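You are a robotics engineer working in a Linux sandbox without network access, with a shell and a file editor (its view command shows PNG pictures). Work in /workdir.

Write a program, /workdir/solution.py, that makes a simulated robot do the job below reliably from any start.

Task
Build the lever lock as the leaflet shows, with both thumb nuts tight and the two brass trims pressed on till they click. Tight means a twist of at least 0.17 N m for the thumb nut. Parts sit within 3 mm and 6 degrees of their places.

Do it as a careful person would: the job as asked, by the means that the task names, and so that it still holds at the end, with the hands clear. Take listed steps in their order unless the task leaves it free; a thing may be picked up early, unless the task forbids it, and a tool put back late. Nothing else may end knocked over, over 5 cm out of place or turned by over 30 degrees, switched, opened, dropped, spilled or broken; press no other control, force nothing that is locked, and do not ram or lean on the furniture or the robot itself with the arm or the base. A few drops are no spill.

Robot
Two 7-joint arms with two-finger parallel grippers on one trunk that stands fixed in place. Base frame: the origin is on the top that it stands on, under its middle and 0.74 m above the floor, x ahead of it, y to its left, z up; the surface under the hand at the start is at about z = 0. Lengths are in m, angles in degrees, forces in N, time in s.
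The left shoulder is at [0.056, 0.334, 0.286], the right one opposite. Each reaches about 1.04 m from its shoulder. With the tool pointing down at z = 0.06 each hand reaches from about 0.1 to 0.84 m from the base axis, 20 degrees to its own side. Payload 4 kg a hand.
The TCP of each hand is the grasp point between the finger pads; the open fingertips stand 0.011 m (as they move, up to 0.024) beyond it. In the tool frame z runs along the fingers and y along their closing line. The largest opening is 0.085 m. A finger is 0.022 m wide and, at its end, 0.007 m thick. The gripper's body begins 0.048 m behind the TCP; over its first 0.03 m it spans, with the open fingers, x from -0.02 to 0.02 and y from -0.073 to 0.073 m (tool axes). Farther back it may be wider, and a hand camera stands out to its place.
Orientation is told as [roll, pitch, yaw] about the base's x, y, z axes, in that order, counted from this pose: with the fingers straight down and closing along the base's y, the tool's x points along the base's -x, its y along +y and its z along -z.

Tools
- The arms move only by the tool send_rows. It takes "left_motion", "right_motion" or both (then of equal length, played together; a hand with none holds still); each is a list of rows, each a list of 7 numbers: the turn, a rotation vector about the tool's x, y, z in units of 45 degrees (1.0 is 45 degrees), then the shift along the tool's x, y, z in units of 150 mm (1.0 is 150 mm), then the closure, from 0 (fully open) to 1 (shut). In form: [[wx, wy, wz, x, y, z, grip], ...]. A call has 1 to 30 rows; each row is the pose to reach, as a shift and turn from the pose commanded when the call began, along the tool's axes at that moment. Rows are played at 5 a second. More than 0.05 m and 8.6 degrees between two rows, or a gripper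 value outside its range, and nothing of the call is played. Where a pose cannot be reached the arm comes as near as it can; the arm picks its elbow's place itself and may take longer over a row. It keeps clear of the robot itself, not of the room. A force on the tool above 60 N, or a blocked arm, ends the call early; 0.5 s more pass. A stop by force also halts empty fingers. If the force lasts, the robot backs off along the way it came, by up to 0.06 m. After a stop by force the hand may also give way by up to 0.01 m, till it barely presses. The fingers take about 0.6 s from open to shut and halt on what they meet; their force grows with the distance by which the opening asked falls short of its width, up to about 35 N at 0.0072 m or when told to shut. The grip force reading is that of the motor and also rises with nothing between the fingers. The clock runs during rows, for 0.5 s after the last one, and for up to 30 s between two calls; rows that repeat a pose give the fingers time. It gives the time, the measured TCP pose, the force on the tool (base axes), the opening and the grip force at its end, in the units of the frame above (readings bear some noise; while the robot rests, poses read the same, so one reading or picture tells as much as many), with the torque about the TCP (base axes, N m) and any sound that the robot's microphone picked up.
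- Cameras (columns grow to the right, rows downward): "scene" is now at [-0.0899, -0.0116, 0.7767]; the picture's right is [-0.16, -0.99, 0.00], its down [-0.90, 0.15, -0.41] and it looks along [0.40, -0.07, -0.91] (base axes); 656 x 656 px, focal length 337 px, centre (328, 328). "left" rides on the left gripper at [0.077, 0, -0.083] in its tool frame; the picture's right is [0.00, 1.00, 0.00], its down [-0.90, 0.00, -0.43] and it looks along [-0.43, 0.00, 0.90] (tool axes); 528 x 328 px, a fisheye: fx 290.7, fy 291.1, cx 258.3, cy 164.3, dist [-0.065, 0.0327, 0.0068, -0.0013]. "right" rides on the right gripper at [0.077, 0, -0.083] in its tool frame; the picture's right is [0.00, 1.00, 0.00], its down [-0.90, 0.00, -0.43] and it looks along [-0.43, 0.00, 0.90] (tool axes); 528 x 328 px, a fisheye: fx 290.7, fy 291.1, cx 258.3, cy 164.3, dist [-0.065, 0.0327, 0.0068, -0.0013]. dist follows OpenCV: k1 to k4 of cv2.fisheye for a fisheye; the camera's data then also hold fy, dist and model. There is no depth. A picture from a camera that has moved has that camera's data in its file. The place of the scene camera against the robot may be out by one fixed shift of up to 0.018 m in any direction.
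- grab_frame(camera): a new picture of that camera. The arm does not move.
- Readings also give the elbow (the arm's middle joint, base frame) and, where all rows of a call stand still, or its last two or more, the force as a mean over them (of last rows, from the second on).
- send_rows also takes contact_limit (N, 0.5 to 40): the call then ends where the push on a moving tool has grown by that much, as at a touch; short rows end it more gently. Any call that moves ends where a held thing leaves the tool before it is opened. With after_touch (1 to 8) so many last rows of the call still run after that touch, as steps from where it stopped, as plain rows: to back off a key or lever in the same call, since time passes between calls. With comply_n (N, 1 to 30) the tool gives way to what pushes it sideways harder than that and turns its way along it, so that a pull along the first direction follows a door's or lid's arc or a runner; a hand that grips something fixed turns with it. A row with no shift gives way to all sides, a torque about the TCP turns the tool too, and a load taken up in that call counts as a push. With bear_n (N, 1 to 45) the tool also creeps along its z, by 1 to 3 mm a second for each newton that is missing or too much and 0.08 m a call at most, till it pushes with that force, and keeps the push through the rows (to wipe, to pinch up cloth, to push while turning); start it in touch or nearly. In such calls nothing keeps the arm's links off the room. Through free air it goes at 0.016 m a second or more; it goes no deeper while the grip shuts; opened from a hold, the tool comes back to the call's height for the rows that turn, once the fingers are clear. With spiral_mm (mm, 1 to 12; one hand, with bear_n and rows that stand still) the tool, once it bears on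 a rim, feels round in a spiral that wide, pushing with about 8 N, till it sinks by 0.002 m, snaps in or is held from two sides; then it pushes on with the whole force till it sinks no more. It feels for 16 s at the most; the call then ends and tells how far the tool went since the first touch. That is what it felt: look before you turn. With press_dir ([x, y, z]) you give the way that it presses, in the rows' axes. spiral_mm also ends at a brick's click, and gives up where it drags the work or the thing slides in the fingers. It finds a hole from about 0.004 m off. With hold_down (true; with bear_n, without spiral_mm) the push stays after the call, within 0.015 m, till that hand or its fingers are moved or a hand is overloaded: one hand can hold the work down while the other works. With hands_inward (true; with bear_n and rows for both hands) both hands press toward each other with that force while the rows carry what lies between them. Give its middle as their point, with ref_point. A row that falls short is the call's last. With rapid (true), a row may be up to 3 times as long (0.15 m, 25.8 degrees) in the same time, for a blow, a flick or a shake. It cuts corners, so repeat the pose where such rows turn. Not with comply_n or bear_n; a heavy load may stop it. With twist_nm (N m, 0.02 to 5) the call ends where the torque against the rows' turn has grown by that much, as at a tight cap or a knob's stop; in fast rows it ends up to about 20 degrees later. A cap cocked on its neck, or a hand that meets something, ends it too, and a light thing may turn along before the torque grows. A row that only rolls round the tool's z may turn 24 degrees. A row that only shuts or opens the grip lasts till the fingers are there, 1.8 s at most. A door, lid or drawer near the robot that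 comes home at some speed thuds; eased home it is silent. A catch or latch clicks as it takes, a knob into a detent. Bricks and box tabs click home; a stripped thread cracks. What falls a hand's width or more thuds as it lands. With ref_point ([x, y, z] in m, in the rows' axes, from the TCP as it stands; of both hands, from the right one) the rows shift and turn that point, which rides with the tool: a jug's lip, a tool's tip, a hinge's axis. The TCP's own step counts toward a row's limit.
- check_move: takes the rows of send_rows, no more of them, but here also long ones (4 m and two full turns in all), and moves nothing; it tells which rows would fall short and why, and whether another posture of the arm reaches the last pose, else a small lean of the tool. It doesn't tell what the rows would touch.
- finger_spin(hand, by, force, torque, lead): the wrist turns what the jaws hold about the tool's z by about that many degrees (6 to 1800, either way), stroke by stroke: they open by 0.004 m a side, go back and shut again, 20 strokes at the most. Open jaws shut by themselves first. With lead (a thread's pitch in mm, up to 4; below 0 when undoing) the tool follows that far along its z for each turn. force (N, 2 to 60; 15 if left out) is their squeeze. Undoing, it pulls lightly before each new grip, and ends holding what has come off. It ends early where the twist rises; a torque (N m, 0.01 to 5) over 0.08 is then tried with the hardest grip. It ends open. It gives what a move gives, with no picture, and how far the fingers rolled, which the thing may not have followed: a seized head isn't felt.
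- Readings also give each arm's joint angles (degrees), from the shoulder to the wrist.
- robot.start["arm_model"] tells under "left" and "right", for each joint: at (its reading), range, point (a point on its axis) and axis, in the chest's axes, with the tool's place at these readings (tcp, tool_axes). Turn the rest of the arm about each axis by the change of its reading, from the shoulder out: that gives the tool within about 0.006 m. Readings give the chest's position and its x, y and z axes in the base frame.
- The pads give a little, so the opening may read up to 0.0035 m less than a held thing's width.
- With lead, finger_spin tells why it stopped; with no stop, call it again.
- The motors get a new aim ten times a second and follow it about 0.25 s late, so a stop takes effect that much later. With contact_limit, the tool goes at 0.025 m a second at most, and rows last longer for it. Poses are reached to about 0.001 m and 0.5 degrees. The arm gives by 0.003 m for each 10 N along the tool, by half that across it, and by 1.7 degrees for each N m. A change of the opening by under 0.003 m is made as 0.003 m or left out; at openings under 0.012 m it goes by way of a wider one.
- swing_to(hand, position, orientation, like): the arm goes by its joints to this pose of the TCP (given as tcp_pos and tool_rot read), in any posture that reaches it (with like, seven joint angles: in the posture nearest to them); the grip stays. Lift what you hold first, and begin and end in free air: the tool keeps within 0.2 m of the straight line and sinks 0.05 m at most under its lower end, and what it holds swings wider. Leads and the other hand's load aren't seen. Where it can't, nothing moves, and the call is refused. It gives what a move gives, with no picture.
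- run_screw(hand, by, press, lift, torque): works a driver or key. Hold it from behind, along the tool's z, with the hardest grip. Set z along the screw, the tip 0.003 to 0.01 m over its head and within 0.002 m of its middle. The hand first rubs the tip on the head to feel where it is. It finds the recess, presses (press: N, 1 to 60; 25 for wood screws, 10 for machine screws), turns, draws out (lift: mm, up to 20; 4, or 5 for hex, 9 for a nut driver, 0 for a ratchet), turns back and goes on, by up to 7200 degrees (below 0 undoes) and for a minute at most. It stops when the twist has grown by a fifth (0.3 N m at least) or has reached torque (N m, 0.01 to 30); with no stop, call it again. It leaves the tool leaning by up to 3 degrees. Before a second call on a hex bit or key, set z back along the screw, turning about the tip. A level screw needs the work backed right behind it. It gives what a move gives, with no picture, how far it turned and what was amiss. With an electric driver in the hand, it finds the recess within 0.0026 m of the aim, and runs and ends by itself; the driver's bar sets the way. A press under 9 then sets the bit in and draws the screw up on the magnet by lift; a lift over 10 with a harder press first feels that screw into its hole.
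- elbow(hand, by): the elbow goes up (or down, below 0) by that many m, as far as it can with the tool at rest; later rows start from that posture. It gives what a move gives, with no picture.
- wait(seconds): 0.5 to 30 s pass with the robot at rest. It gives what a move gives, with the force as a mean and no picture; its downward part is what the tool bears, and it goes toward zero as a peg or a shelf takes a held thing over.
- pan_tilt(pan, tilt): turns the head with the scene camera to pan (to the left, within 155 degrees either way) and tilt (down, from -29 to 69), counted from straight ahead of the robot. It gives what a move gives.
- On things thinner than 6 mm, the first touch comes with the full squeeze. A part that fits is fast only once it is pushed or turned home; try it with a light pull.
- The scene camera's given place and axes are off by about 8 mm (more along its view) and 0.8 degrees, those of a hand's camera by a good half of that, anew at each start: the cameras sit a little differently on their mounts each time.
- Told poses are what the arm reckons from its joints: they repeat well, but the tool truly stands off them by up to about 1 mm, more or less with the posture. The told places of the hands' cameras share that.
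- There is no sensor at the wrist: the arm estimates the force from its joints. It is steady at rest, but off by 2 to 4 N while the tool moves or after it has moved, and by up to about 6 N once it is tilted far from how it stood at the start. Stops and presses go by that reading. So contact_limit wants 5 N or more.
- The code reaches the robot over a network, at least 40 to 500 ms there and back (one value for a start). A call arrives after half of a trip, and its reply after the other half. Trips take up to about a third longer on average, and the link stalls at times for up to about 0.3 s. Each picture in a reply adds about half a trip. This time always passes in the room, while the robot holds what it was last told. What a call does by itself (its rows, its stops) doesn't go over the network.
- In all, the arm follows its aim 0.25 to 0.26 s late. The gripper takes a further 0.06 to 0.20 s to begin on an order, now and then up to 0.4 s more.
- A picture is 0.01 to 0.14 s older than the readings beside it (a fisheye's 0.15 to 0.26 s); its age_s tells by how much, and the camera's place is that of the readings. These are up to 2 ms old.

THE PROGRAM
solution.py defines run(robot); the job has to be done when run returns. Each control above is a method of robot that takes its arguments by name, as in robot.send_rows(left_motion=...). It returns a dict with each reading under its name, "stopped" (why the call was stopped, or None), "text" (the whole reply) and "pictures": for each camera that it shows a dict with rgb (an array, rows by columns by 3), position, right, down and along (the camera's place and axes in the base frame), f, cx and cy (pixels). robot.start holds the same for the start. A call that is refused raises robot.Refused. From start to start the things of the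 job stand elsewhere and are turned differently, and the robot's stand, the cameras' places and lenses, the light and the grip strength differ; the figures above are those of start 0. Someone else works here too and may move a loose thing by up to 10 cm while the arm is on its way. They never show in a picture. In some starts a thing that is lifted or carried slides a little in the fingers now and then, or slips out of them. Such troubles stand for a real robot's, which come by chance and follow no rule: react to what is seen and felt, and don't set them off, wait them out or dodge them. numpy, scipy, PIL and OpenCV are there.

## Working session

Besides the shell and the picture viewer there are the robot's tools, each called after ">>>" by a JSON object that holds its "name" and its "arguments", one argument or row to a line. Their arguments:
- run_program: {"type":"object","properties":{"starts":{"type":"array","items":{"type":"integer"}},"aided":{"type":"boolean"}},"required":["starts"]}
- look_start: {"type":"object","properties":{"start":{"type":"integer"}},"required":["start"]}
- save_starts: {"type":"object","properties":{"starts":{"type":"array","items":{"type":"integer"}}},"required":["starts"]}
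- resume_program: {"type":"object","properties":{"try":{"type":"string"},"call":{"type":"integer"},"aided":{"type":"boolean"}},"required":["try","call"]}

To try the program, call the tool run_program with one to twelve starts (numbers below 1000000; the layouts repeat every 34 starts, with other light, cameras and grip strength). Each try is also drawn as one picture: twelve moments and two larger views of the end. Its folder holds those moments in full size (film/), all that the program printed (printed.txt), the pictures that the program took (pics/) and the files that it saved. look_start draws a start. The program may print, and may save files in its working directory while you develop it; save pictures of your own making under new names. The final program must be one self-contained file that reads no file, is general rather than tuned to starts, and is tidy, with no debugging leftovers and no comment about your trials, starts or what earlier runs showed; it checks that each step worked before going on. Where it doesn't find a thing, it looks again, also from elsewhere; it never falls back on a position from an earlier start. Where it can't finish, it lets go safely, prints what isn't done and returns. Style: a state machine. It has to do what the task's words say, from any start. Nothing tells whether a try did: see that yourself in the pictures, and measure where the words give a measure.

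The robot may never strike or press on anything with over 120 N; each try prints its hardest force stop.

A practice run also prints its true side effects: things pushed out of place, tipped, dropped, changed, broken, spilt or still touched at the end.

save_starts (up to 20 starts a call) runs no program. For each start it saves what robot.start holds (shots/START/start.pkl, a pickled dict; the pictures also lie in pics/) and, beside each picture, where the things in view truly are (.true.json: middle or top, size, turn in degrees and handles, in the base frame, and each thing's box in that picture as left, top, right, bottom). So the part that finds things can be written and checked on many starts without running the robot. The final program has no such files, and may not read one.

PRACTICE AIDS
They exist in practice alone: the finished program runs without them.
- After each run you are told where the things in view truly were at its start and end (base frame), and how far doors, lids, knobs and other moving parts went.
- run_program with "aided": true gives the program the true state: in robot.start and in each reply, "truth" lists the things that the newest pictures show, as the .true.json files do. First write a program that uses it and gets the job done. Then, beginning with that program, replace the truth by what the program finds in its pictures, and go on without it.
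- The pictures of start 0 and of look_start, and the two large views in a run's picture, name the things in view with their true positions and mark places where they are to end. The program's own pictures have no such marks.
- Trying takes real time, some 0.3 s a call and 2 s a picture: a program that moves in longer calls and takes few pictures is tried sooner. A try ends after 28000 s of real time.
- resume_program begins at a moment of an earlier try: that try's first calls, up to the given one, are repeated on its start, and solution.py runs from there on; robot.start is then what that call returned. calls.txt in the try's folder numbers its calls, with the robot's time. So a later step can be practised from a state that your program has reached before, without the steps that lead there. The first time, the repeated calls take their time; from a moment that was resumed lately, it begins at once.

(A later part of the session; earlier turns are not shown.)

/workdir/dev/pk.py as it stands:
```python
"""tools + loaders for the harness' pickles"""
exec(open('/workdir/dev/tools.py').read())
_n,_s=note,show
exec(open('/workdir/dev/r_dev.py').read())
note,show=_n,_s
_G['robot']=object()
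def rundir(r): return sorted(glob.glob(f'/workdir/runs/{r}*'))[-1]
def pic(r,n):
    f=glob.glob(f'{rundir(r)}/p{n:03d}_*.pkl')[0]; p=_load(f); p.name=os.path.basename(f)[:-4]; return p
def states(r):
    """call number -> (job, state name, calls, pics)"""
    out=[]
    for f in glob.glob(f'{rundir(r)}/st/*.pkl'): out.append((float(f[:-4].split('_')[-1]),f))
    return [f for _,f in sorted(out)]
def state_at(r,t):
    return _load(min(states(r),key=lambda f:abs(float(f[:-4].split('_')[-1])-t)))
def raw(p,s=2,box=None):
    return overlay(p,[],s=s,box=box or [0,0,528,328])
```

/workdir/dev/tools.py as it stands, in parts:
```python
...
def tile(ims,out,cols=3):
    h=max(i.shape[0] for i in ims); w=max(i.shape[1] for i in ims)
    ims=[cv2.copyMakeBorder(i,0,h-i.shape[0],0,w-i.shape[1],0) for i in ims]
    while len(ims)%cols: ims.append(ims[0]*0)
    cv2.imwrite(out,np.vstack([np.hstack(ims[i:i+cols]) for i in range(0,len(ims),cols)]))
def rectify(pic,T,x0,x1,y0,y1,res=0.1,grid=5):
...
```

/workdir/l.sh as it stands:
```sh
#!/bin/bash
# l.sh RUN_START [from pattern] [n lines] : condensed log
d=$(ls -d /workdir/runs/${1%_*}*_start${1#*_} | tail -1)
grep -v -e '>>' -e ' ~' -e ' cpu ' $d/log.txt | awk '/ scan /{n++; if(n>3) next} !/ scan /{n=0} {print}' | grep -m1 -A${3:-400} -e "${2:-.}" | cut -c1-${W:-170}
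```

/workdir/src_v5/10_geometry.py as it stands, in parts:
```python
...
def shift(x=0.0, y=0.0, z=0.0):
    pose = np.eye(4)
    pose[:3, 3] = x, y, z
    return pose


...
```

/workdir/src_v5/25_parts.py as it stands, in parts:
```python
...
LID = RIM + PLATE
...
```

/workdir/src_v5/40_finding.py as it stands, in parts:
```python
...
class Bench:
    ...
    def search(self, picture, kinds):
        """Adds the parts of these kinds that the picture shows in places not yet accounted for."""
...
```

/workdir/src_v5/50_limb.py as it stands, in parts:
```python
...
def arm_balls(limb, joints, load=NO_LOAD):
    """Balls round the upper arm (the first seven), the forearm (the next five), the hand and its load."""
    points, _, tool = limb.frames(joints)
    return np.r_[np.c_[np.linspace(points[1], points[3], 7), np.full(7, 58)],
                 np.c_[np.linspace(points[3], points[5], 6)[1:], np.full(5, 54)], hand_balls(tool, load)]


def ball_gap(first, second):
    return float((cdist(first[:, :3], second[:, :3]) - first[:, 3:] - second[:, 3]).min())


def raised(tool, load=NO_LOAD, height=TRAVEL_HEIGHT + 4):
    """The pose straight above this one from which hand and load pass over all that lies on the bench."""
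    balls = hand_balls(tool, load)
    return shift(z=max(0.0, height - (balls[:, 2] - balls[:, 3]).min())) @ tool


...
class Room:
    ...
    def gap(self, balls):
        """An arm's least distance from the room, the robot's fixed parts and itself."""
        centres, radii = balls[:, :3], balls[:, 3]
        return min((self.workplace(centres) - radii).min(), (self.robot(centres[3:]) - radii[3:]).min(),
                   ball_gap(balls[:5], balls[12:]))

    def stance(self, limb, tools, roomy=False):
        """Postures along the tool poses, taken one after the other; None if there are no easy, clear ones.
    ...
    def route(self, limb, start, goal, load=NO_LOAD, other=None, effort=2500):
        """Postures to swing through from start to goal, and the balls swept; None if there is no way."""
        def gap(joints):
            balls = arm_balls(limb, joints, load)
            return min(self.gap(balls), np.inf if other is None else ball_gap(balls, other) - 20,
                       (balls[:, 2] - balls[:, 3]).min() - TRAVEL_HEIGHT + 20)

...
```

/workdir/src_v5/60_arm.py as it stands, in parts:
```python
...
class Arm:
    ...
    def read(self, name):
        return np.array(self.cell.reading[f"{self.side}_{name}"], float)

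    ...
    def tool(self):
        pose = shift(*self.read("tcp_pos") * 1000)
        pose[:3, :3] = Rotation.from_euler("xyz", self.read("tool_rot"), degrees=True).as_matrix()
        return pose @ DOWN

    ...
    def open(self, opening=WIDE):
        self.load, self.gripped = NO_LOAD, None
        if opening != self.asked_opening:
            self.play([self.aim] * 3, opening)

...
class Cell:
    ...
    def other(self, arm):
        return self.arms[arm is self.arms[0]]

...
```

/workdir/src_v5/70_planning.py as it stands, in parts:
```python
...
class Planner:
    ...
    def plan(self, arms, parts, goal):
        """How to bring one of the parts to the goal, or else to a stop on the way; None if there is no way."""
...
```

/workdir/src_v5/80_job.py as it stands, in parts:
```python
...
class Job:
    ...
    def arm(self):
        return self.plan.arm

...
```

```bash
cd /workdir && W=220 ./l.sh 029_284 "plan thumb nut" 90 | grep -v " held \[" 
```

```text
416 716s plan thumb nut right 0.43 True 0.00 0.00 0.43 0.00 23.40 0.00
421 724s close look 0.86 [0.34 1.75 0.00] [-0.00 -0.00 -7.88] 0
424 730s down [-0.53 0.41 -0.59] 33.40 33.60
425 731s closed 22.80 23.40 [-0.70 -0.90 0.90]
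439 745s align 0.38 [0.62 0.29 1.12] held 1.10 [0.45 -0.03 -1.18] [0.03 0.05 -0.12]
442 751s insert [-0.09 0.11 6.90] [-0.30 -1.30 1.00]
467 928s tight 0.50
472 934s plan thumb nut left 10.26 True 36.00 36.00 3.29 5.77 23.40 0.00
475 970s close look 0.90 [-0.65 0.95 0.00] [0.00 -0.00 -4.36] 0
478 976s down [0.39 0.91 -0.26] 33.40 34.10
479 977s closed 22.80 23.40 [-1.10 0.90 4.90]
485 988s !! swing_to stopped (left hand): the held thing left the tool; the commanded pose is now the measured one []
485 988s TROUBLE carry it slipped out of the left hand
493 999s identify [-0.19 0.65]
493 999s examined 0.65 [161.22 148.93 10.64] [31.47 -27.42 3.77] 157.19 [344.45 157.19]
493 999s plan thumb nut right 16.41 False 41.20 55.00 7.36 4.59 23.40 61.00
500 1022s close look 0.65 [-0.59 0.40 0.18] [0.00 -0.01 0.02] 2
503 1028s down [0.29 -0.60 0.06] 48.40 48.00
504 1029s closed 23.30 23.40 [0.20 -2.60 2.10]
506 1032s REFUSED swing_to swing_to was refused: it found no way there; nothing moved {'hand': 'right', 'position': [0.181, 0.12, 0.059], 'orientation': [6.857, 36.504, 159.45], 'like': [81.118, 56.07, -22.771, 83.439, 4
526 1060s insert [0.23 0.01 -2.56] [-1.40 -2.30 -0.60]
539 1079s identify [0.17 0.65]
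539 1079s examined 0.65 [406.77 -162.60 11.63] [5.69 4.61 -14.19] 89.40 [185.03 89.49]
539 1079s plan thumb nut right 3.10 False 6.94 25.00 0.85 2.45 23.40 59.00
543 1090s close look 0.60 [0.26 0.13 -0.54] [0.16 -0.33 -0.00] 2
546 1097s down [0.02 0.17 -0.22] 33.40 33.60
547 1098s closed 22.80 23.40 [-2.20 -1.60 0.30]
550 1103s !! swing_to stopped (right hand): the held thing left the tool; the commanded pose is now the measured one []
550 1103s TROUBLE carry it slipped out of the right hand
559 1115s identify [0.14 0.64]
559 1115s examined 0.64 [416.55 -172.86 11.74] [14.55 0.68 -0.23] 90.06 [191.35 90.16]
559 1115s plan thumb nut right 3.16 False 7.99 25.00 0.91 2.45 23.40 59.00
563 1127s close look 0.62 [0.08 0.06 0.12] [-0.31 0.45 -0.00] 2
566 1133s down [-0.11 0.24 0.08] 33.40 33.60
567 1135s closed 23.30 23.40 [-1.70 -0.70 0.60]
578 1157s insert [0.31 -0.38 -0.11] [-1.80 -1.00 6.70]
591 1173s identify [0.27 0.89]
591 1173s examined 0.89 [397.50 -162.39 6.00] [-3.58 4.82 -5.71] 0.50 [189.68 5.98]
591 1173s plan thumb nut left 0.07 True 0.50 0.00 0.05 0.02 23.40 0.00
596 1185s close look 0.87 [-1.41 0.82 -0.01] [-0.00 0.00 0.10] 2
599 1191s down [-0.02 0.09 -0.38] 33.40 33.60
600 1192s closed 23.30 23.40 [0.10 0.40 2.70]
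609 1201s align 0.54 [-0.52 0.00 0.79] held 1.11 [0.59 0.01 -0.95] [0.03 0.41 -0.13]
612 1207s insert [-0.13 0.01 6.92] [0.30 -0.30 2.00]
638 1394s tight 0.25
643 1401s plan oval trim right 3.38 True 0.00 0.00 0.28 0.10 34 0.00
649 1420s close look 0.76 [0.00 -0.40 0.00] [-0.00 0.00 1.81] 0
652 1426s down [0.35 0.30 0.12] 44 43.90
653 1427s closed 34.10 34 [-0.90 -2.10 1.70]
667 1447s align 0.46 [0.14 0.26 0.79] held 0.98 [-0.10 -0.04 -0.14] [0.21 -0.22 -0.94]
670 1453s insert [-0.09 0.42 1.40] [-2.60 -1.00 0.90]
676 1460s sits 1.47 [-0.50 0.02 -0.19] [-0.01 -0.00 -0.70]
687 1481s !! send_rows None ['heard: snap']
687 1481s press {'snap'} [-9.40 -9.30 37.10] [-0.12 -0.12 0.91] 0.00
689 1484s plan round trim right 0.90 True 0.00 0.00 0.84 0.06 33 0.00
692 1488s close look 0.82 [0.01 0.02 0.00] [-0.00 0.00 7.61] 0
695 1493s down [-0.08 -0.06 -0.08] 43 43.20
696 1494s closed 34.10 33 [-0.50 -1.90 0.60]
709 1508s align 0.44 [0.35 0.30 0.64] held 1.01 [-0.06 0.10 -0.57] [0.23 -0.59 -0.18]
712 1514s insert [0.35 0.40 2.08] [-2.00 -1.30 2.10]
718 1520s sits 1.61 [-0.13 0.22 0.29] [-0.15 0.15 -0.37]
736 1550s !! send_rows stopped in row 2 (right hand): the force on the tool passed its limit at 60 N (the readings are from after the stop); the commanded pose is now the measured one ['stops so far: 1, the hardest at 60
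736 1550s press set() [-0.40 -1.90 1.20] [0.83 -0.10 2.81] 0.00
737 1552s !! send_rows None ['stops so far: 1, the hardest at 60 N']
738 1553s !! send_rows None ['stops so far: 1, the hardest at 60 N']
739 1557s !! swing_to None ['stops so far: 1, the hardest at 60 N']
740 1561s !! swing_to None ['stops so far: 1, the hardest at 60 N']
741 1562s !! send_rows None ['stops so far: 1, the hardest at 60 N']
742 1565s !! send_rows stopped in row 12 (left hand): the force on the tool changed by as much as was asked; the commanded pose now lies on the row's line, as far along as the tool got ['stops so far: 1, the hardest at 6
743 1567s !! send_rows stopped in row 5 (left hand): the force on the tool changed by as much as was asked; the commanded pose now lies on the row's line, as far along as the tool got ['stops so far: 1, the hardest at 60
744 1568s !! send_rows None ['stops so far: 1, the hardest at 60 N']
745 1570s !! send_rows None ['stops so far: 1, the hardest at 60 N']
746 1572s !! send_rows None ['stops so far: 1, the hardest at 60 N']
747 1573s !! send_rows None ['stops so far: 1, the hardest at 60 N']
748 1575s !! send_rows None ['stops so far: 1, the hardest at 60 N']
749 1576s !! send_rows None ['stops so far: 1, the hardest at 60 N']
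750 1578s !! send_rows None ['stops so far: 1, the hardest at 60 N']
751 1580s !! send_rows None ['stops so far: 1, the hardest at 60 N']
752 1581s !! send_rows None ['stops so far: 1, the hardest at 60 N']
753 1583s !! send_rows None ['stops so far: 1, the hardest at 60 N']
754 1584s !! send_rows None ['stops so far: 1, the hardest at 60 N']
755 1585s !! send_rows None ['stops so far: 1, the hardest at 60 N']
756 1586s !! send_rows None ['stops so far: 1, the hardest at 60 N']
756 1586s press set() [-13.80 14.40 56.30] [1.93 0.30 2.11] 0.00
757 1588s !! send_rows stopped in row 7 (left hand): the held thing left the tool; the commanded pose is now the measured one ['stops so far: 1, the hardest at 60 N']
758 1589s !! send_rows None ['stops so far: 1, the hardest at 60 N']
759 1593s !! swing_to None ['stops so far: 1, the hardest at 60 N']
```

```bash
cd /workdir && W=220 ./l.sh 029_278 "plan key " 200 | grep -v " held \[" | awk '/plan key (left|right)/{p=1} p' ; echo; W=220 ./l.sh 029_295 "plan thumb nut" 40 | grep -v " held \["
```

```text
606 1274s plan key right 0.13 True 0.00 0.00 0.00 0.13 4.80 0.00
610 1279s close look 0.71 [-0.02 -0.14 -0.00] [-0.00 -0.00 1.03] 0
613 1285s down [0.34 -0.02 -0.61] 14.80 14.40
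614 1287s closed 4.80 4.80 [0.30 -0.90 1.30]
617 1291s !! swing_to stopped (right hand): the held thing left the tool; the commanded pose is now the measured one []
617 1291s TROUBLE carry it slipped out of the right hand
626 1302s identify [0.30 0.43 0.77 0.45]
626 1302s examined 0.77 [454.00 -229.13 10.32] [-2.31 44.14 -25.60] 88.24 [245.62 161.81]
626 1302s plan key right 5.71 False 16.46 10.00 2.08 1.14 6.80 90.00
631 1320s close look 0.89 [-0.34 1.60 -0.43] [1.98 0.41 -0.06] 2
634 1325s down [0.61 0.02 1.02] 12.80 13.10
635 1327s closed 0.00 6.80
636 1328s TROUBLE grasp the fingers did not close on it
646 1344s identify [0.75 0.79 0.55]
646 1344s examined 0.79 [453.17 -230.25 11.36] [-0.36 -0.77 1.04] 89.93 [245.41 169.40]
646 1344s plan key left 22.88 True 53.93 36.00 10.85 5.72 31.60 0.00
652 1368s close look 0.78 [0.00 0.43 -0.03] [0.78 -0.01 -0.00] 2
655 1373s down [-0.06 -0.20 0.13] 34.60 34.90
656 1375s closed 32.30 31.60 [0.00 -0.90 0.10]
672 1396s align 0.51 [-0.38 0.23 0.47] held 1.05 [0.06 0.23 0.09] [-0.26 0.15 2.45]
675 1401s insert [0.98 0.17 30.14] [0.20 -1.70 0.80]
677 1402s align 0.52 [-0.42 0.26 0.30] held 0.67 [-0.10 0.24 0.02] [-0.17 0.11 0.32]
680 1408s insert [0.13 0.00 31.90] [0.40 -1.20 0.30]
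682 1409s align 0.52 [-0.37 0.02 0.47] held 0.71 [0.15 0.19 0.09] [-0.11 0.13 0.22]
685 1415s insert [0.27 -0.16 31.12] [1.50 -0.50 0.00]
687 1416s align 0.51 [-0.17 0.37 0.18] held 0.68 [-0.11 0.30 0.19] [-0.14 0.24 0.30]
690 1421s insert [0.72 0.35 36.42] [0.80 -0.80 -0.50]
692 1422s align 0.51 [-0.30 0.08 0.48] held 0.76 [0.03 0.36 0.10] [-0.19 0.23 0.75]
695 1427s insert [0.40 0.48 36.23] [0.80 -1.20 0.20]
697 1428s align 0.53 [-0.26 0.13 0.50] held 0.72 [0.06 0.22 -0.06] [-0.12 0.49 0.47]
700 1433s insert [0.09 0.43 36.07] [0.70 -1.60 -0.60]
702 1434s align 0.51 [-0.56 -0.03 0.30] held 0.66 [-0.03 0.22 -0.01] [-0.07 0.22 0.76]
705 1439s insert [0.53 0.86 36.18] [0.30 -2.60 0.30]
707 1440s align 0.51 [-0.13 0.09 0.68] held 0.72 [0.05 0.28 -0.07] [-0.12 -0.01 0.48]
710 1445s insert [0.37 0.44 36.01] [0.10 -1.30 0.10]
712 1446s align 0.52 [-0.53 0.07 0.38] held 0.72 [-0.28 0.32 0.12] [-0.10 0.18 0.72]
715 1451s insert [-0.27 -0.12 36.15] [0.50 0.00 0.70]
717 1452s align 0.51 [-0.21 0.28 0.47] held 0.75 [0.04 0.30 0.05] [-0.12 -0.42 0.58]
720 1457s insert [0.40 -0.11 35.33] [0.80 -0.80 -1.60]
721 1458s TROUBLE insert it does not go into its place
721 1458s high carry
732 1502s insert [-0.27 -0.40 1.33] [0.20 0.80 3.10]
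752 1566s identify [0.80 0.80]
752 1566s examined 0.80 [132.61 -158.88 3.28] [-0.30 0.46 -0.00] 90.00 [155.27 119.74]
752 1566s plan key left 21.00 True 54.00 36.00 5.98 8.72 31.60 0.00
760 1597s close look 0.73 [-0.00 -0.21 0.13] [-0.11 0.00 0.00] 2
763 1602s down [-0.26 0.39 -0.45] 41.60 41.60
764 1603s closed 32.00 31.60 [1.30 2.00 2.70]
765 1605s high carry
774 1637s align 0.53 [-0.42 0.32 0.07] held 1.35 [-0.11 0.18 0.39] [-0.09 0.09 1.14]
778 1648s insert [0.23 0.39 -0.33] [0.90 -0.70 2.50]
783 1654s plan knob right 0.06 True 0.00 0.00 0.05 0.01 36 0.00
786 1663s close look 0.78 [0.61 0.70 0.00] [0.00 -0.00 29.47] 0
786 1663s plan knob right 0.12 True 0.00 0.00 0.11 0.01 36 0.00
790 1670s close look 0.83 [-0.07 -0.37 -0.00] [0.00 -0.00 -4.18] 1
790 1670s plan knob right 0.12 True 0.00 0.00 0.11 0.01 36 0.00
794 1678s close look 0.80 [0.24 0.18 0.00] [0.00 -0.00 -0.48] 2
797 1683s down [0.68 -0.05 -0.07] 46 46.10
798 1685s closed 35.20 36 [2.00 -0.20 0.70]
813 1700s gauge 0.08 [0.55 -0.51]
830 1724s align 0.49 [-0.00 -0.29 0.03] held 0.57 [-0.26 -0.23 0.15] [-0.17 -1.01 0.00]
833 1733s insert [0.03 0.01 -2.13] [0.70 -0.90 0.30]
839 1739s sits 1.54 [-0.48 1.20 -0.17] [-0.10 -0.07 0.44]

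406 728s plan thumb nut right 0.00 True 0.00 0.00 0.00 0.00 23.40 0.00
410 736s close look 0.92 [0.18 0.17 0.00] [-0.00 0.00 8.02] 0
413 742s down [-0.42 0.14 0.11] 33.40 34.10
414 743s closed 22.70 23.40 [-0.90 1.70 -0.10]
424 754s align 0.40 [-0.48 -0.63 -0.05] held 1.02 [0.82 -0.02 -0.62] [-0.10 -0.06 -0.12]
427 760s insert [0.13 -0.00 7.23] [-1.50 -0.30 0.10]
453 946s tight 0.57
458 953s plan thumb nut left 8.91 True 20.00 20.00 3.33 1.68 23.40 0.00
463 993s close look 0.87 [0.08 0.68 0.00] [0.00 0.00 8.11] 0
466 999s down [0.13 0.04 -0.17] 27.40 27.20
467 1000s closed 23.10 23.40 [0.00 -1.30 1.90]
481 1015s align 0.47 [-0.17 0.27 0.27] held 1.12 [0.42 -0.06 -0.53] [-0.02 -0.25 0.39]
484 1021s insert [0.45 -1.32 8.30] [-1.10 0.20 3.00]
486 1031s !! send_rows stopped in row 22 (left hand): the held thing left the tool; the commanded pose is now the measured one []
487 1033s TROUBLE screw it did not run down tight
496 1044s identify [0.45 0.83]
496 1044s examined 0.83 [469.82 5.68 63.21] [-0.43 0.18 -2.41] 0.89 [6.04 1.11]
496 1044s plan thumb nut right 0.11 True 0.89 0.00 0.10 0.01 23.40 0.00
501 1056s close look 0.88 [0.18 -0.83 0.01] [0.00 -0.00 -0.09] 2
504 1062s down [0.45 -0.11 -0.39] 33.40 33.50
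505 1064s closed 22.70 23.40 [-0.90 1.20 1.20]
534 1259s tight -0.73
539 1266s plan oval trim right 4.69 True 0.00 0.00 1.34 0.35 34 0.00
544 1273s close look 0.70 [0.90 -0.40 -0.00] [-0.00 0.00 -6.28] 0
547 1278s down [0.11 -0.16 -0.08] 44 44.50
548 1280s closed 34.10 34 [-0.20 0.90 0.70]
564 1301s align 0.45 [-0.06 -0.57 0.27] held 1.07 [-0.32 0.03 0.84] [0.10 -0.91 -2.46]
567 1307s insert [0.29 0.36 1.31] [-2.10 1.30 1.40]
573 1313s sits 1.50 [0.34 0.15 -0.34] [0.05 0.06 1.31]
585 1342s !! send_rows None ['heard: snap']
585 1342s press {'snap'} [-9.70 -5.50 36.70] [0.18 -0.09 0.11] 0.00
587 1344s plan round trim right 0.07 True 0.00 0.00 0.01 0.06 33 0.00
590 1348s close look 0.84 [-1.46 -0.87 0.00] [-0.00 0.00 7.66] 0
593 1353s down [0.07 -0.15 -0.48] 43 43.20
594 1355s closed 34.80 33 [-1.10 0.30 -0.10]
596 1357s !! send_rows stopped in row 1 (right hand): the held thing left the tool; the commanded pose is now the measured one []
596 1357s TROUBLE carry it slipped out of the right hand
604 1368s identify [0.82 0.88]
```

```bash
cd /workdir && awk '/^71[0-9] |^7[2-9][0-9] |^80[0-9] /' runs/029_start284/log.txt | grep -v "None \['stops" | cut -c1-150 | head -120
```

```text
712 1514s insert [0.35 0.40 2.08] [-2.00 -1.30 2.10]
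712 1514s >> release 17
717 1520s >> inspect 17
718 1520s sits 1.61 [-0.13 0.22 0.29] [-0.15 0.15 -0.37]
718 1520s >> accept 17
718 1520s >> press 17
723 1531s ~push 0.00 [-0.90 -1.80 1.80] [0.83 0.40 3.01] 12.70
724 1532s ~push 3.00 [-2.40 -2.40 7.40] [0.13 0.30 3.01] 13.20
725 1534s ~push 6.00 [-4.00 -3.80 13.10] [0.13 0.30 2.91] 13.20
726 1536s ~push 9.00 [-5.50 -4.90 18.50] [0.03 0.30 2.91] 13.20
727 1537s ~push 12.00 [-7.20 -6.40 24.00] [0.03 0.30 2.81] 13.20
728 1539s ~push 15.00 [-9.10 -7.80 29.80] [0.03 0.20 2.71] 13.70
729 1540s ~push 18.00 [-10.70 -9.40 35.60] [0.03 0.20 2.71] 13.70
730 1542s ~push 21.00 [-12.30 -11.10 41.20] [0.03 0.10 2.61] 13.70
731 1544s ~push 24.00 [-14.30 -12.40 46.90] [0.03 0.10 2.61] 13.90
732 1545s ~push 25.20 [-14.70 -12.80 49.00] [0.13 0.10 2.61] 13.90
733 1546s ~push 26.40 [-15.20 -13.40 50.80] [0.13 -0.00 2.61] 13.90
734 1548s ~push 27.60 [-14.50 -15.70 51.70] [0.83 -0.50 2.51] 11.50
735 1549s ~push 28.80 [-14.90 -16.10 53.90] [0.93 -0.60 2.51] 11.50
736 1550s !! send_rows stopped in row 2 (right hand): the force on the tool passed its limit at 60 N (the readings are from after the stop); the comma
736 1550s press set() [-0.40 -1.90 1.20] [0.83 -0.10 2.81] 0.00
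738 1553s >> press 17
742 1565s !! send_rows stopped in row 12 (left hand): the force on the tool changed by as much as was asked; the commanded pose now lies on the row's 
743 1567s !! send_rows stopped in row 5 (left hand): the force on the tool changed by as much as was asked; the commanded pose now lies on the row's l
743 1567s ~push 0.00 [-0.50 -0.30 2.80] [0.53 -0.80 2.81] 13.20
744 1568s ~push 3.00 [-0.80 1.10 7.50] [0.83 -0.90 2.71] 13.70
745 1570s ~push 6.00 [-2.40 2.80 12.90] [0.73 -0.90 2.61] 13.70
746 1572s ~push 9.00 [-3.90 4.20 18.50] [0.73 -0.90 2.61] 13.20
747 1573s ~push 12.00 [-5.50 5.70 23.90] [0.63 -0.90 2.61] 13.20
748 1575s ~push 15.00 [-6.70 7.10 29.40] [0.63 -0.90 2.51] 13.70
749 1576s ~push 18.00 [-8.50 8.50 34.80] [0.63 -0.80 2.51] 13.70
750 1578s ~push 21.00 [-10.00 9.90 40.40] [0.63 -0.80 2.51] 13.70
751 1580s ~push 24.00 [-11.60 11.20 45.70] [0.63 -0.70 2.41] 13.90
752 1581s ~push 25.20 [-12.00 11.50 47.40] [0.63 -0.70 2.41] 13.90
753 1583s ~push 26.40 [-12.40 12.10 49.90] [1.73 -0.00 2.11] 14.90
754 1584s ~push 27.60 [-12.10 13.00 50.70] [1.83 0.30 2.21] 12.70
755 1585s ~push 28.80 [-12.80 13.50 52.70] [1.83 0.30 2.21] 12.70
756 1586s press set() [-13.80 14.40 56.30] [1.93 0.30 2.11] 0.00
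757 1588s !! send_rows stopped in row 7 (left hand): the held thing left the tool; the commanded pose is now the measured one ['stops so far: 1, the h
758 1589s >> press 17
763 1602s !! send_rows stopped in row 13 (right hand): the force on the tool changed by as much as was asked; the commanded pose now lies on the row's
764 1603s !! send_rows stopped in row 4 (right hand): the force on the tool changed by as much as was asked; the commanded pose now lies on the row's 
764 1603s ~push 0.00 [-1.40 -2.30 1.50] [0.33 -0.20 2.31] 13.90
765 1605s ~push 3.00 [-2.50 -3.50 7.10] [0.43 -0.00 2.21] 13.90
766 1606s ~push 6.00 [-4.00 -4.70 12.80] [0.53 -0.00 2.11] 13.90
767 1608s ~push 9.00 [-5.60 -6.10 18.60] [0.53 -0.00 2.11] 13.90
768 1610s ~push 12.00 [-7.10 -7.30 24.20] [0.43 -0.10 2.01] 13.90
769 1611s !! send_rows None ['heard: snap', 'stops so far: 1, the hardest at 60 N']
769 1611s press {'snap'} [-8.30 -6.70 28.30] [0.03 0.40 1.31] 0.00
770 1613s !! send_rows stopped in row 5 (right hand): the held thing left the tool; the commanded pose is now the measured one ['stops so far: 1, the 
771 1614s >> note_done 17
771 1614s >> choose 18
771 1614s plan key left 0.29 True 0.00 0.00 0.19 0.10 4.80 0.00
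771 1614s >> approach 18
774 1621s close look 0.57 [-0.37 -0.00 0.00] [0.00 -0.00 -0.18] 0
774 1621s >> grasp 18
777 1627s down [-0.15 0.23 -0.10] 14.80 14.40
778 1629s closed 4.80 4.80 [0.90 -0.70 3.40]
779 1630s >> carry 18
789 1644s >> align 18
790 1644s held [0.84]
790 1644s align 0.54 [-0.21 0.44 0.73] held 0.84 [0.48 0.11 0.08] [-0.08 -0.19 1.10]
790 1644s >> insert 18
793 1654s insert [0.14 -0.31 -1.06] [-0.70 -1.10 3.80]
793 1654s >> release 18
798 1660s >> inspect 18
798 1660s >> accept 18
798 1660s >> note_done 18
798 1660s >> choose 19
798 1660s plan knob left 0.94 True 5.00 5.00 0.52 0.42 36 0.00
798 1660s >> approach 19
801 1665s close look 0.87 [-0.02 0.57 0.00] [-0.00 0.00 1.78] 0
801 1665s >> grasp 19
804 1672s down [0.46 -0.07 -0.28] 46 46.10
805 1673s closed 35.30 36 [1.50 -0.80 2.90]
806 1675s >> gauge 19
```

```bash
cd /workdir && for r in runs/02[6-9]_*; do grep -B3 " press {" $r/log.txt | grep -e "~push" -e "press {" | awk -v r=${r#runs/} '/~push/{l=$4" "$7} /press/{print r, l, "|", $0}' | cut -c1-130; grep " press set" $r/log.txt | sed "s|^|${r#runs/} |"; done
```

```text
028_start219 9.00 19.50] | 800 2024s press {'snap'} [-0.50 -6.60 22.30] [0.23 0.58 0.41] 0.00
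028_start219 6.00 18.50] | 846 2089s press {'snap'} [-1.90 2.70 25.10] [0.32 -0.18 0.41] 0.00
028_start229 12.00 33.30] | 566 1209s press {'snap'} [-3.70 -5.50 38.10] [0.15 -0.47 0.01] 0.00
028_start229 9.00 22.00] | 604 1260s press {'snap'} [-2.00 -4.70 27.80] [0.45 0.62 0.11] 0.00
028_start230 9.00 29.10] | 640 1275s press {'snap'} [-2.80 -4.70 34.50] [0.06 -0.45 0.26] 10.00
028_start230 12.00 33.10] | 680 1339s press {'snap'} [-1.70 1.20 5.90] [1.46 -0.68 0.34] 5.00
028_start231 6.00 14.50] | 604 1448s press {'snap'} [-4.00 -4.10 19.40] [0.27 0.18 0.51] 0.00
028_start231 12.00 31.80] | 649 1524s press {'snap'} [-6.60 -3.60 37.00] [0.11 0.05 0.41] 0.00
028_start233 6.00 18.60] | 648 1624s press {'snap'} [-0.80 1.90 24.20] [0.28 -0.18 0.26] 10.00
028_start233 6.00 16.00] | 700 1724s press {'snap'} [-0.50 2.90 20.30] [0.75 -0.08 0.14] 5.00
028_start233 690 1699s press set() [-7.30 0.50 54.10] [-0.62 -0.04 0.94] 5.00
028_start234 6.00 18.00] | 643 1453s press {'snap'} [-0.50 4.10 23.60] [0.56 0.02 0.61] 0.00
028_start234 15.00 34.40] | 802 1666s press {'snap'} [-2.30 -8.40 39.70] [0.44 -0.13 0.71] 0.00
028_start235 3.40 24.90] | 707 1470s press {'snap'} [-0.70 -11.70 27.90] [-0.27 0.09 0.04] 5.00
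028_start235 3.30 31.00] | 759 1568s press {'snap'} [-2.80 -13.90 34.70] [-0.14 -0.10 0.21] 0.00
028_start236 9.00 18.40] | 572 1460s press {'snap'} [-4.60 -3.90 23.60] [0.16 0.52 0.51] 0.00
028_start236 15.00 25.60] | 631 1568s press {'snap'} [-4.30 5.00 26.50] [1.23 -1.41 -0.59] 0.00
028_start236 616 1532s press set() [-14.30 -12.60 54.20] [0.43 0.09 2.11] 0.00
028_start237 9.00 19.40] | 675 1386s press {'snap', 'thud'} [-5.50 -4.00 24.30] [0.20 0.47 0.21] 0.00
028_start237 0.20 33.80] | 714 1441s press {'snap', 'thud'} [-6.30 -6.50 36.40] [1.25 0.97 0.41] 0.00
029_start273 12.00 33.20] | 612 1415s press {'snap'} [-4.80 -5.00 38.50] [-0.06 -0.45 0.11] 0.00
029_start273 6.00 17.90] | 650 1478s press {'snap'} [-3.30 -2.30 23.10] [0.09 0.47 0.31] 0.00
029_start278 15.00 31.80] | 560 1208s press {'snap'} [-4.80 9.60 35.90] [0.05 0.04 0.51] 0.00
029_start278 9.00 25.00] | 604 1272s press {'snap'} [-2.90 -3.10 30.80] [0.18 0.29 0.31] 0.00
029_start279 6.00 17.60] | 586 1356s press {'snap'} [-3.10 -0.10 24.60] [0.32 -0.42 0.06] 10.00
029_start279 6.00 16.40] | 627 1422s press {'snap'} [-4.40 -2.20 23.40] [0.50 0.08 0.14] 5.00
029_start284 15.00 33.20] | 687 1481s press {'snap'} [-9.40 -9.30 37.10] [-0.12 -0.12 0.91] 0.00
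029_start284 12.00 24.20] | 769 1611s press {'snap'} [-8.30 -6.70 28.30] [0.03 0.40 1.31] 0.00
029_start284 736 1550s press set() [-0.40 -1.90 1.20] [0.83 -0.10 2.81] 0.00
029_start284 756 1586s press set() [-13.80 14.40 56.30] [1.93 0.30 2.11] 0.00
029_start285 15.00 30.20] | 619 1456s press {'snap'} [-2.90 -10.40 35.30] [0.18 0.17 -0.19] 0.00
029_start289 9.00 24.60] | 614 1371s press {'snap'} [-5.50 -1.90 31.50] [0.31 -0.28 0.06] 10.00
029_start289 12.00 30.80] | 667 1462s press {'snap'} [-6.10 3.40 36.90] [0.71 0.31 0.24] 5.00
029_start289 656 1436s press set() [-9.40 -0.60 55.00] [-0.48 1.05 0.74] 5.00
029_start293 9.00 25.40] | 566 1380s press {'snap'} [-3.90 -0.90 31.90] [0.36 -0.01 0.46] 10.00
029_start293 6.00 15.60] | 603 1445s press {'snap'} [-2.60 -2.50 22.40] [0.42 -0.28 0.54] 5.00
029_start295 15.00 32.30] | 585 1342s press {'snap'} [-9.70 -5.50 36.70] [0.18 -0.09 0.11] 0.00
029_start295 12.00 23.00] | 640 1425s press {'snap'} [-8.90 -5.00 26.40] [-0.30 0.18 0.11] 0.00
029_start296 9.00 21.40] | 555 1274s press {'snap'} [-2.60 -5.10 24.90] [0.03 -0.13 0.21] 0.00
029_start296 15.00 27.90] | 601 1354s press {'snap'} [-7.30 5.30 29.30] [1.62 -1.83 0.01] 0.00
029_start300 12.00 23.10] | 576 1338s press {'snap'} [-6.50 4.40 27.10] [-0.07 -0.05 0.31] 0.00
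029_start300 9.00 17.80] | 616 1403s press {'snap'} [-6.30 -4.10 21.70] [-0.66 0.25 0.41] 0.00
```

```bash
cd /workdir && ls runs/029_start284 | grep -v "^p" | tail -22; sed -n 1,60p dev/tools.py
```

```text
o050_inspect.jpg
o052_align.jpg
o055_examine.jpg
o056_approach.jpg
o058_examine.jpg
o059_approach.jpg
o061_examine.jpg
o062_approach.jpg
o064_examine.jpg
o065_approach.jpg
o066_align.jpg
o068_align.jpg
o069_inspect.jpg
o071_align.jpg
o072_inspect.jpg
o074_align.jpg
o083_align.jpg
o084_align.jpg
o085_inspect.jpg
solution.py
st
text.txt
import sys, os, glob, pickle, time
sys.path.insert(0,'/workdir/dev')
for _f in sorted(glob.glob('/workdir/src/[1-8]*.py')):
    exec(compile(open(_f).read(),_f,'exec'))
np.set_printoptions(precision=2,suppress=True,linewidth=200)
def load(f,usecam=True):
    p=pickle.load(open(f,'rb'))
    T=np.eye(4); T[:3,:3]=p['R']; T[:3,3]=p['tcp']*1000
    pic=Picture(p,p['hand'],T,p['width']*1000); pic.name=os.path.basename(f)[:-4]
    return pic
def overlay(pic,items,s=4,pad=25,box=None,rot=True,others=()):
    """items: (shape,pose) list -> BGR crop with the model edges drawn"""
    uvs=[]
    for sh,T in items:
        idx,_=pic.visible(sh,T,[o for o in list(items)+list(others) if o[0] is not sh])
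        uvs.append(pic.project(apply(T,sh.points[idx])))
    if box is None:
        a=np.concatenate(uvs); c=(a.min(0)+a.max(0))/2 if len(a) else np.array([260,160])
        if np.ndim(pad): h=np.array(pad)
        else: h=(a.max(0)-a.min(0))/2+pad
        box=[*np.round(c-h).astype(int),*(np.round(c-h).astype(int)+np.round(2*h).astype(int))]
    M=np.array([[s,0,-box[0]*s+(s-1)/2],[0,s,-box[1]*s+(s-1)/2]],float)
    im=cv2.warpAffine(np.ascontiguousarray(pic.rgb[:,:,::-1]),M,(int((box[2]-box[0])*s),int((box[3]-box[1])*s)),flags=cv2.INTER_CUBIC)
    for k,uv in enumerate(uvs):
        for q in uv@M[:,:2].T+M[:,2]:
            cv2.circle(im,tuple(np.round(q*16).astype(int)),10,[(0,255,0),(255,0,255),(0,0,255),(255,255,0)][k%4],-1,cv2.LINE_AA,4)
    if rot: im=cv2.rotate(im,cv2.ROTATE_180)
    cv2.putText(im,getattr(pic,'name',''),(3,14),0,0.5,(0,255,255),1)
    return im
def tile(ims,out,cols=3):
    h=max(i.shape[0] for i in ims); w=max(i.shape[1] for i in ims)
    ims=[cv2.copyMakeBorder(i,0,h-i.shape[0],0,w-i.shape[1],0) for i in ims]
    while len(ims)%cols: ims.append(ims[0]*0)
    cv2.imwrite(out,np.vstack([np.hstack(ims[i:i+cols]) for i in range(0,len(ims),cols)]))
def rectify(pic,T,x0,x1,y0,y1,res=0.1,grid=5):
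    u,v=np.meshgrid(np.arange(x0,x1,res),np.arange(y1,y0,-res))
    m=pic.project(apply(T,np.stack([u,v,0*u],-1))).astype(np.float32)
    im=cv2.remap(np.ascontiguousarray(pic.rgb[:,:,::-1]),m[...,0],m[...,1],cv2.INTER_CUBIC)
    if grid:
        for x in range(int(np.ceil(x0/grid)*grid),int(x1)+1,grid):
            for y in range(int(np.ceil(y0/grid)*grid),int(y1)+1,grid):
                cv2.circle(im,(round((x-x0)/res),round((y1-y)/res)),3 if x==0 and y==0 else 1,(0,0,255) if x%10==0 and y%10==0 else (0,255,0),-1)
            if x%10==0: cv2.putText(im,str(x),(round((x-x0)/res)-8,im.shape[0]-3),0,0.4,(255,255,0),1)
        for y in range(int(np.ceil(y0/10)*10),int(y1)+1,10): cv2.putText(im,str(y),(1,round((y1-y)/res)+4),0,0.4,(255,255,0),1)
    cv2.putText(im,getattr(pic,'name',''),(30,14),0,0.5,(0,255,255),1)
    return im
def mount(x): return shift(77,0,-83)@nudge(x)@shift(-77,0,83)@MOUNT0
MOUNT0=np.eye(4); MOUNT0[:3,:3]=np.array([[0,1,0],[-.9026,0,-.4305],[-.4305,0,.9026]]).T; MOUNT0[:3,3]=[77,0,-83]
def survey(k):
    f=sorted(glob.glob(f'/workdir/runs/*_start{k}/survey.pkl'))[-1]; d=pickle.load(open(f,'rb')); pics=[]
    for q in d['pics']:
        p=Picture.__new__(Picture); p.__dict__.update(q); p.image=p.rgb.astype(np.float32)
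        p.balls=NO_LOAD; p.tints={}; p.fingers=[(FINGER,pose) for pose in finger_poses(p.tool,p.opening)]; p.pose=p.tool@d['mounts'][p.camera]; pics.append(p)
    return pics,d['case']
def truth(k):
    import json
    return json.load(open(glob.glob(f'/workdir/shots/{k%34}/pics/*scene.true.json')[0]))['things']
SURVEYS=[0,2,4,33,35,37]+list(range(39,67))
NAMES={'latch bolt':LATCH,'latch spring':SPRING,'latch follower':FOLLOWER,'snib slide':SNIB,'dead bolt':DEAD_BOLT,'key barrel':BARREL,'spacer sleeve':SLEEVE,'clear lock plate':COVER,'spindle knob':KNOB,'lever key':KEY,'thumb nut':NUT,'knob rose':ROUND_TRIM,**{l.name+' plate':l for l in LEVERS}}
def true_poses(k,things=None):
```

```bash
cd /workdir && python - <<'E'
exec(open('/workdir/dev/pk.py').read())
ims=[]
for r,n in (('029_start284',72),('029_start284',73),('029_start284',85)):
    p=pic(r,n); print(p.name)
job,_,_,_=state_at('029_start284',1520)
C=job.bench.case
ims=[]
for n in (71,72,83,85):
    p=pic('029_start284',n)
    ims.append(rectify(p,C@shift(z=LID+0.3),0,56,-36,20,res=0.1,grid=0))
tile(ims,'v/m.png',2)
E
```

```text
p072_inspect
p073_approach
p085_inspect
```

View /workdir/v/m.png

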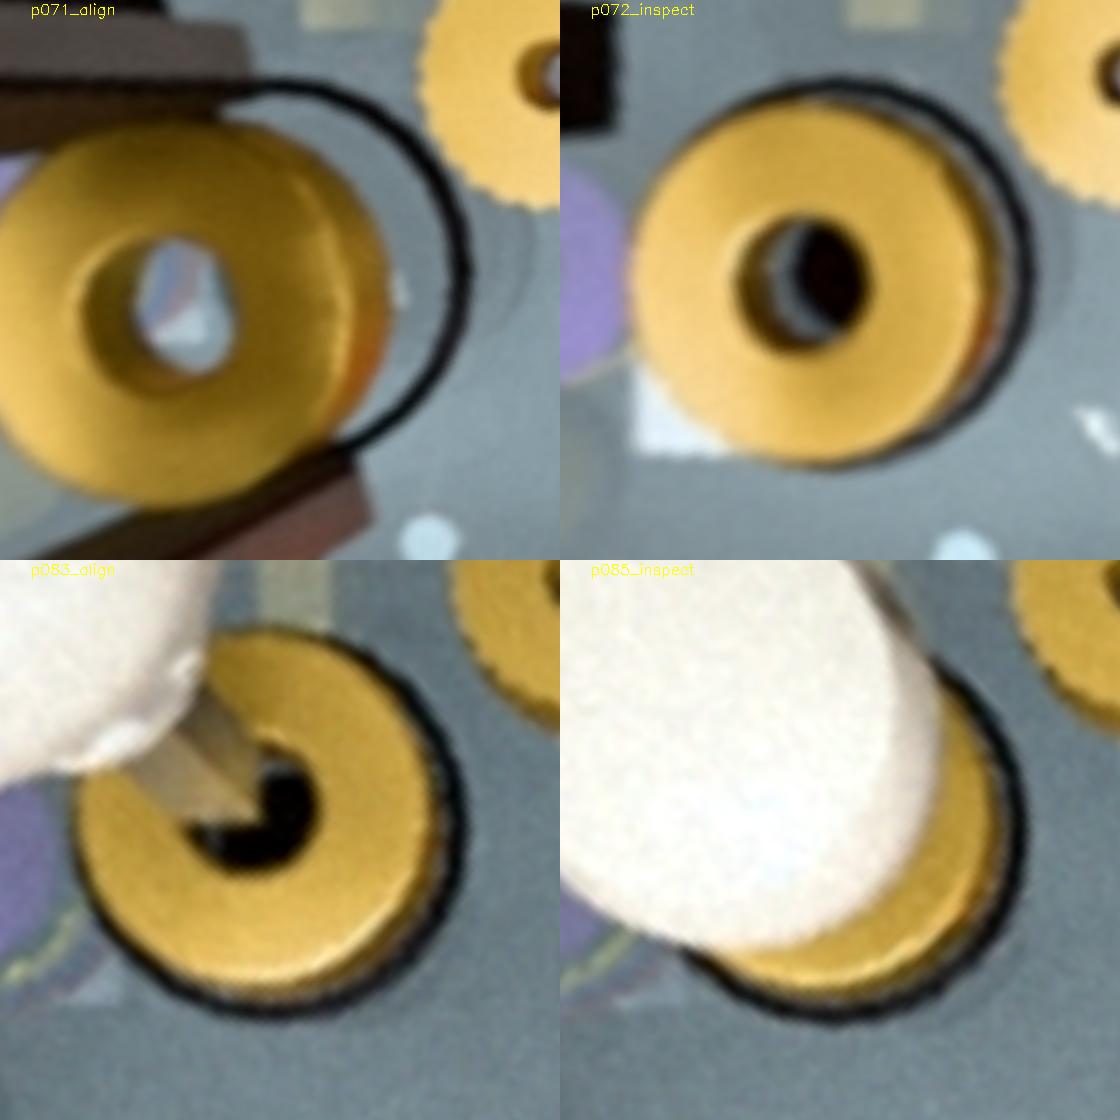

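```bash
cd /workdir && python - <<'E'
import glob,re,json
import numpy as np
for r in sorted(glob.glob('runs/02[6-9]_*')):
    try: L=open(r+'/log.txt').read().split('\n')
    except: continue
    aims={}
    try:
        for l in open(r+'/aims.txt'):
            a=json.loads(l); aims[a[0]]=a
    except: pass
    cur=None; pushes=[]
    for l in L:
        if ' plan ' in l: cur=l.split(' plan ')[1].split(' ')[0]; arm0=l.split(' plan ')[1].split(' ')[2]
        if ' insert [' in l: ins=re.findall(r'\[(.*?)\]',l)[0]
        if ' sits ' in l: sits=re.findall(r'\[(.*?)\]',l)[0]
        if '~push' in l: pushes.append(l)
        if re.search(r's press [s{]',l) and cur in('round','oval'):
            if pushes:
                z=[float(re.findall(r'\[(.*?)\]',p)[1].split()[2]) for p in pushes]
                a=aims.get(int(pushes[0].split()[0]))
                yaw=np.degrees(np.arctan2(a[3][1][1],a[3][0][1])) if a else 0
                if cur=='round' or 'set' in l: print(r[5:8],r.split('start')[1],cur,'put',arm0[0],'ins',ins,'| sits',sits,'|',a and a[1][0],'yaw %4.0f'%yaw,'z',z[0],z[len(z)//2],z[-1],'->',re.findall(r'\[(.*?)\]',l)[-1],'F',re.findall(r'\[(.*?)\]',l)[0].split()[2],'OK' if 'snap' in l else 'FAIL',l.split()[-1])
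            pushes=[]
E
```

```text
028 219 round put l ins -0.18 0.46 1.11 | sits -0.87 0.11 0.04 | l yaw -150 z 1.51 1.31 1.21 -> 0.32 -0.18 0.41 F 25.10 OK 0.00
028 229 round put r ins -0.08 -0.05 2.16 | sits 0.46 -0.14 0.36 | r yaw  -45 z 1.91 1.51 1.31 -> 0.45 0.62 0.11 F 27.80 OK 0.00
028 230 round put l ins 0.44 0.43 2.09 | sits 0.82 -0.72 0.52 | l yaw  -75 z 2.24 1.74 0.74 -> 1.46 -0.68 0.34 F 5.90 OK 5.00
028 231 round put r ins -0.50 -0.21 2.16 | sits -0.05 -0.15 1.03 | r yaw  -46 z 1.71 1.61 1.41 -> 0.11 0.05 0.41 F 37.00 OK 0.00
028 233 round put l ins 0.05 -0.22 2.45 | sits 0.47 -0.42 0.49 | l yaw  -75 z 1.84 1.14 0.94 -> -0.62 -0.04 0.94 F 54.10 FAIL 5.00
028 233 round put l ins 0.05 -0.22 2.45 | sits 0.47 -0.42 0.49 | l yaw   45 z 2.14 1.84 1.64 -> 0.75 -0.08 0.14 F 20.30 OK 5.00
028 234 round put r ins -0.17 0.24 1.75 | sits -0.18 -0.20 0.77 | r yaw  -15 z 1.71 1.51 1.41 -> 0.44 -0.13 0.71 F 39.70 OK 0.00
028 235 round put l ins 0.33 -0.43 1.04 | sits 0.20 -0.43 0.33 | r yaw  -15 z 1.61 1.41 1.31 -> -0.14 -0.10 0.21 F 34.70 OK 0.00
028 236 round put r ins -0.33 0.26 2.35 | sits -0.18 -0.13 0.30 | r yaw  -45 z 2.71 2.31 2.21 -> 0.43 0.09 2.11 F 54.20 FAIL 0.00
028 236 round put r ins -0.33 0.26 2.35 | sits -0.18 -0.13 0.30 | l yaw -135 z 2.11 2.01 1.61 -> 1.23 -1.41 -0.59 F 26.50 OK 0.00
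028 237 round put r ins 0.53 0.37 2.75 | sits 0.03 0.14 0.95 | r yaw  -46 z 2.11 1.91 1.91 -> 1.25 0.97 0.41 F 36.40 OK 0.00
029 273 round put r ins -0.32 0.36 1.94 | sits 0.52 0.21 0.64 | r yaw  -46 z 1.51 1.41 1.31 -> 0.09 0.47 0.31 F 23.10 OK 0.00
029 278 round put r ins -0.58 0.36 1.45 | sits -0.10 0.16 0.56 | r yaw  -45 z 1.81 1.61 1.51 -> 0.18 0.29 0.31 F 30.80 OK 0.00
029 279 round put l ins -0.07 0.61 1.38 | sits 0.41 -0.51 0.80 | l yaw  -75 z 1.64 1.44 1.24 -> 0.50 0.08 0.14 F 23.40 OK 5.00
029 284 round put r ins 0.35 0.40 2.08 | sits -0.13 0.22 0.29 | r yaw  -45 z 3.01 2.71 2.51 -> 0.83 -0.10 2.81 F 1.20 FAIL 0.00
029 284 round put r ins 0.35 0.40 2.08 | sits -0.13 0.22 0.29 | l yaw -135 z 2.81 2.51 2.21 -> 1.93 0.30 2.11 F 56.30 FAIL 0.00
029 284 round put r ins 0.35 0.40 2.08 | sits -0.13 0.22 0.29 | r yaw  -45 z 2.31 2.11 2.01 -> 0.03 0.40 1.31 F 28.30 OK 0.00
029 289 round put l ins 0.25 -0.27 2.46 | sits 0.36 -0.32 0.49 | l yaw  -75 z 2.44 1.44 0.74 -> -0.48 1.05 0.74 F 55.00 FAIL 5.00
029 289 round put l ins 0.25 -0.27 2.46 | sits 0.36 -0.32 0.49 | l yaw   45 z 2.24 1.94 1.44 -> 0.71 0.31 0.24 F 36.90 OK 5.00
029 293 round put l ins 0.40 0.17 1.68 | sits 0.21 -0.90 0.52 | l yaw  -75 z 1.94 1.74 1.44 -> 0.42 -0.28 0.54 F 22.40 OK 5.00
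029 295 round put r ins 0.40 0.16 1.54 | sits -0.09 -0.07 0.50 | r yaw  -45 z 1.31 1.21 1.01 -> -0.30 0.18 0.11 F 26.40 OK 0.00
029 296 round put l ins 0.31 0.38 3.33 | sits -0.58 -0.03 0.54 | l yaw -134 z 2.41 2.31 2.11 -> 1.62 -1.83 0.01 F 29.30 OK 0.00
029 300 round put r ins 0.60 0.32 1.07 | sits 0.09 -0.12 0.27 | r yaw  -45 z 1.71 1.51 1.41 -> -0.66 0.25 0.41 F 21.70 OK 0.00
```

```bash
cd /workdir && cat > dev/t_tangle.py <<'E'
exec(open('/workdir/dev/pk.py').read())
job,name,_,_=state_at('029_start285',1623)
print(name); cell=job.cell; arm=job.arm; other=cell.other(arm); room=cell.room
print(arm.joints,other.joints,arm.tool[:3,3],other.tool[:3,3])
put=job.plan.put; above=shift(z=20)@put.tool
path=room.stance(arm.limb,[raised(above,arm.load),above,put.tool])
print(path[0], 'gap',room.gap(arm.balls),ball_gap(arm.balls,other.balls),ball_gap(arm_balls(arm.limb,path[0]),other.balls))
for o in (None,other.balls):
  for k in range(4):
    t0=time.time(); r=room.route(arm.limb,arm.joints,path[0],arm.load,o)
    print(o is not None,'%.1fs'%(time.time()-t0), r and (len(r[0]),ball_gap(r[1],other.balls)))
E
OMP_NUM_THREADS=1 python dev/t_tangle.py
```

```text
recover
[ 87.5  60.2 -42.9  49.8  42.3  79.6  96.9] [ 37.5  -0.6   5.4  75.3  -0.1 105.4 148.1] [-51.5 319.2 143.3] [313.1 169.6 479.9]
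[ 73.23  28.28   0.02 102.45   1.75  54.07  15.58] gap 2.700017412453633 12.191520090571544 54.495436718634096
False 1.9s (4, 4.658105840335168)
False 2.7s (3, 10.421296480151156)
False 7.7s (2, 12.191520090571544)
False 4.2s (3, 11.857445060035744)
True 2.1s (3, 12.191520090571544)
True 10.6s None
True 10.7s (3, 12.191520090571544)
True 5.7s (4, 12.191520090571544)
```

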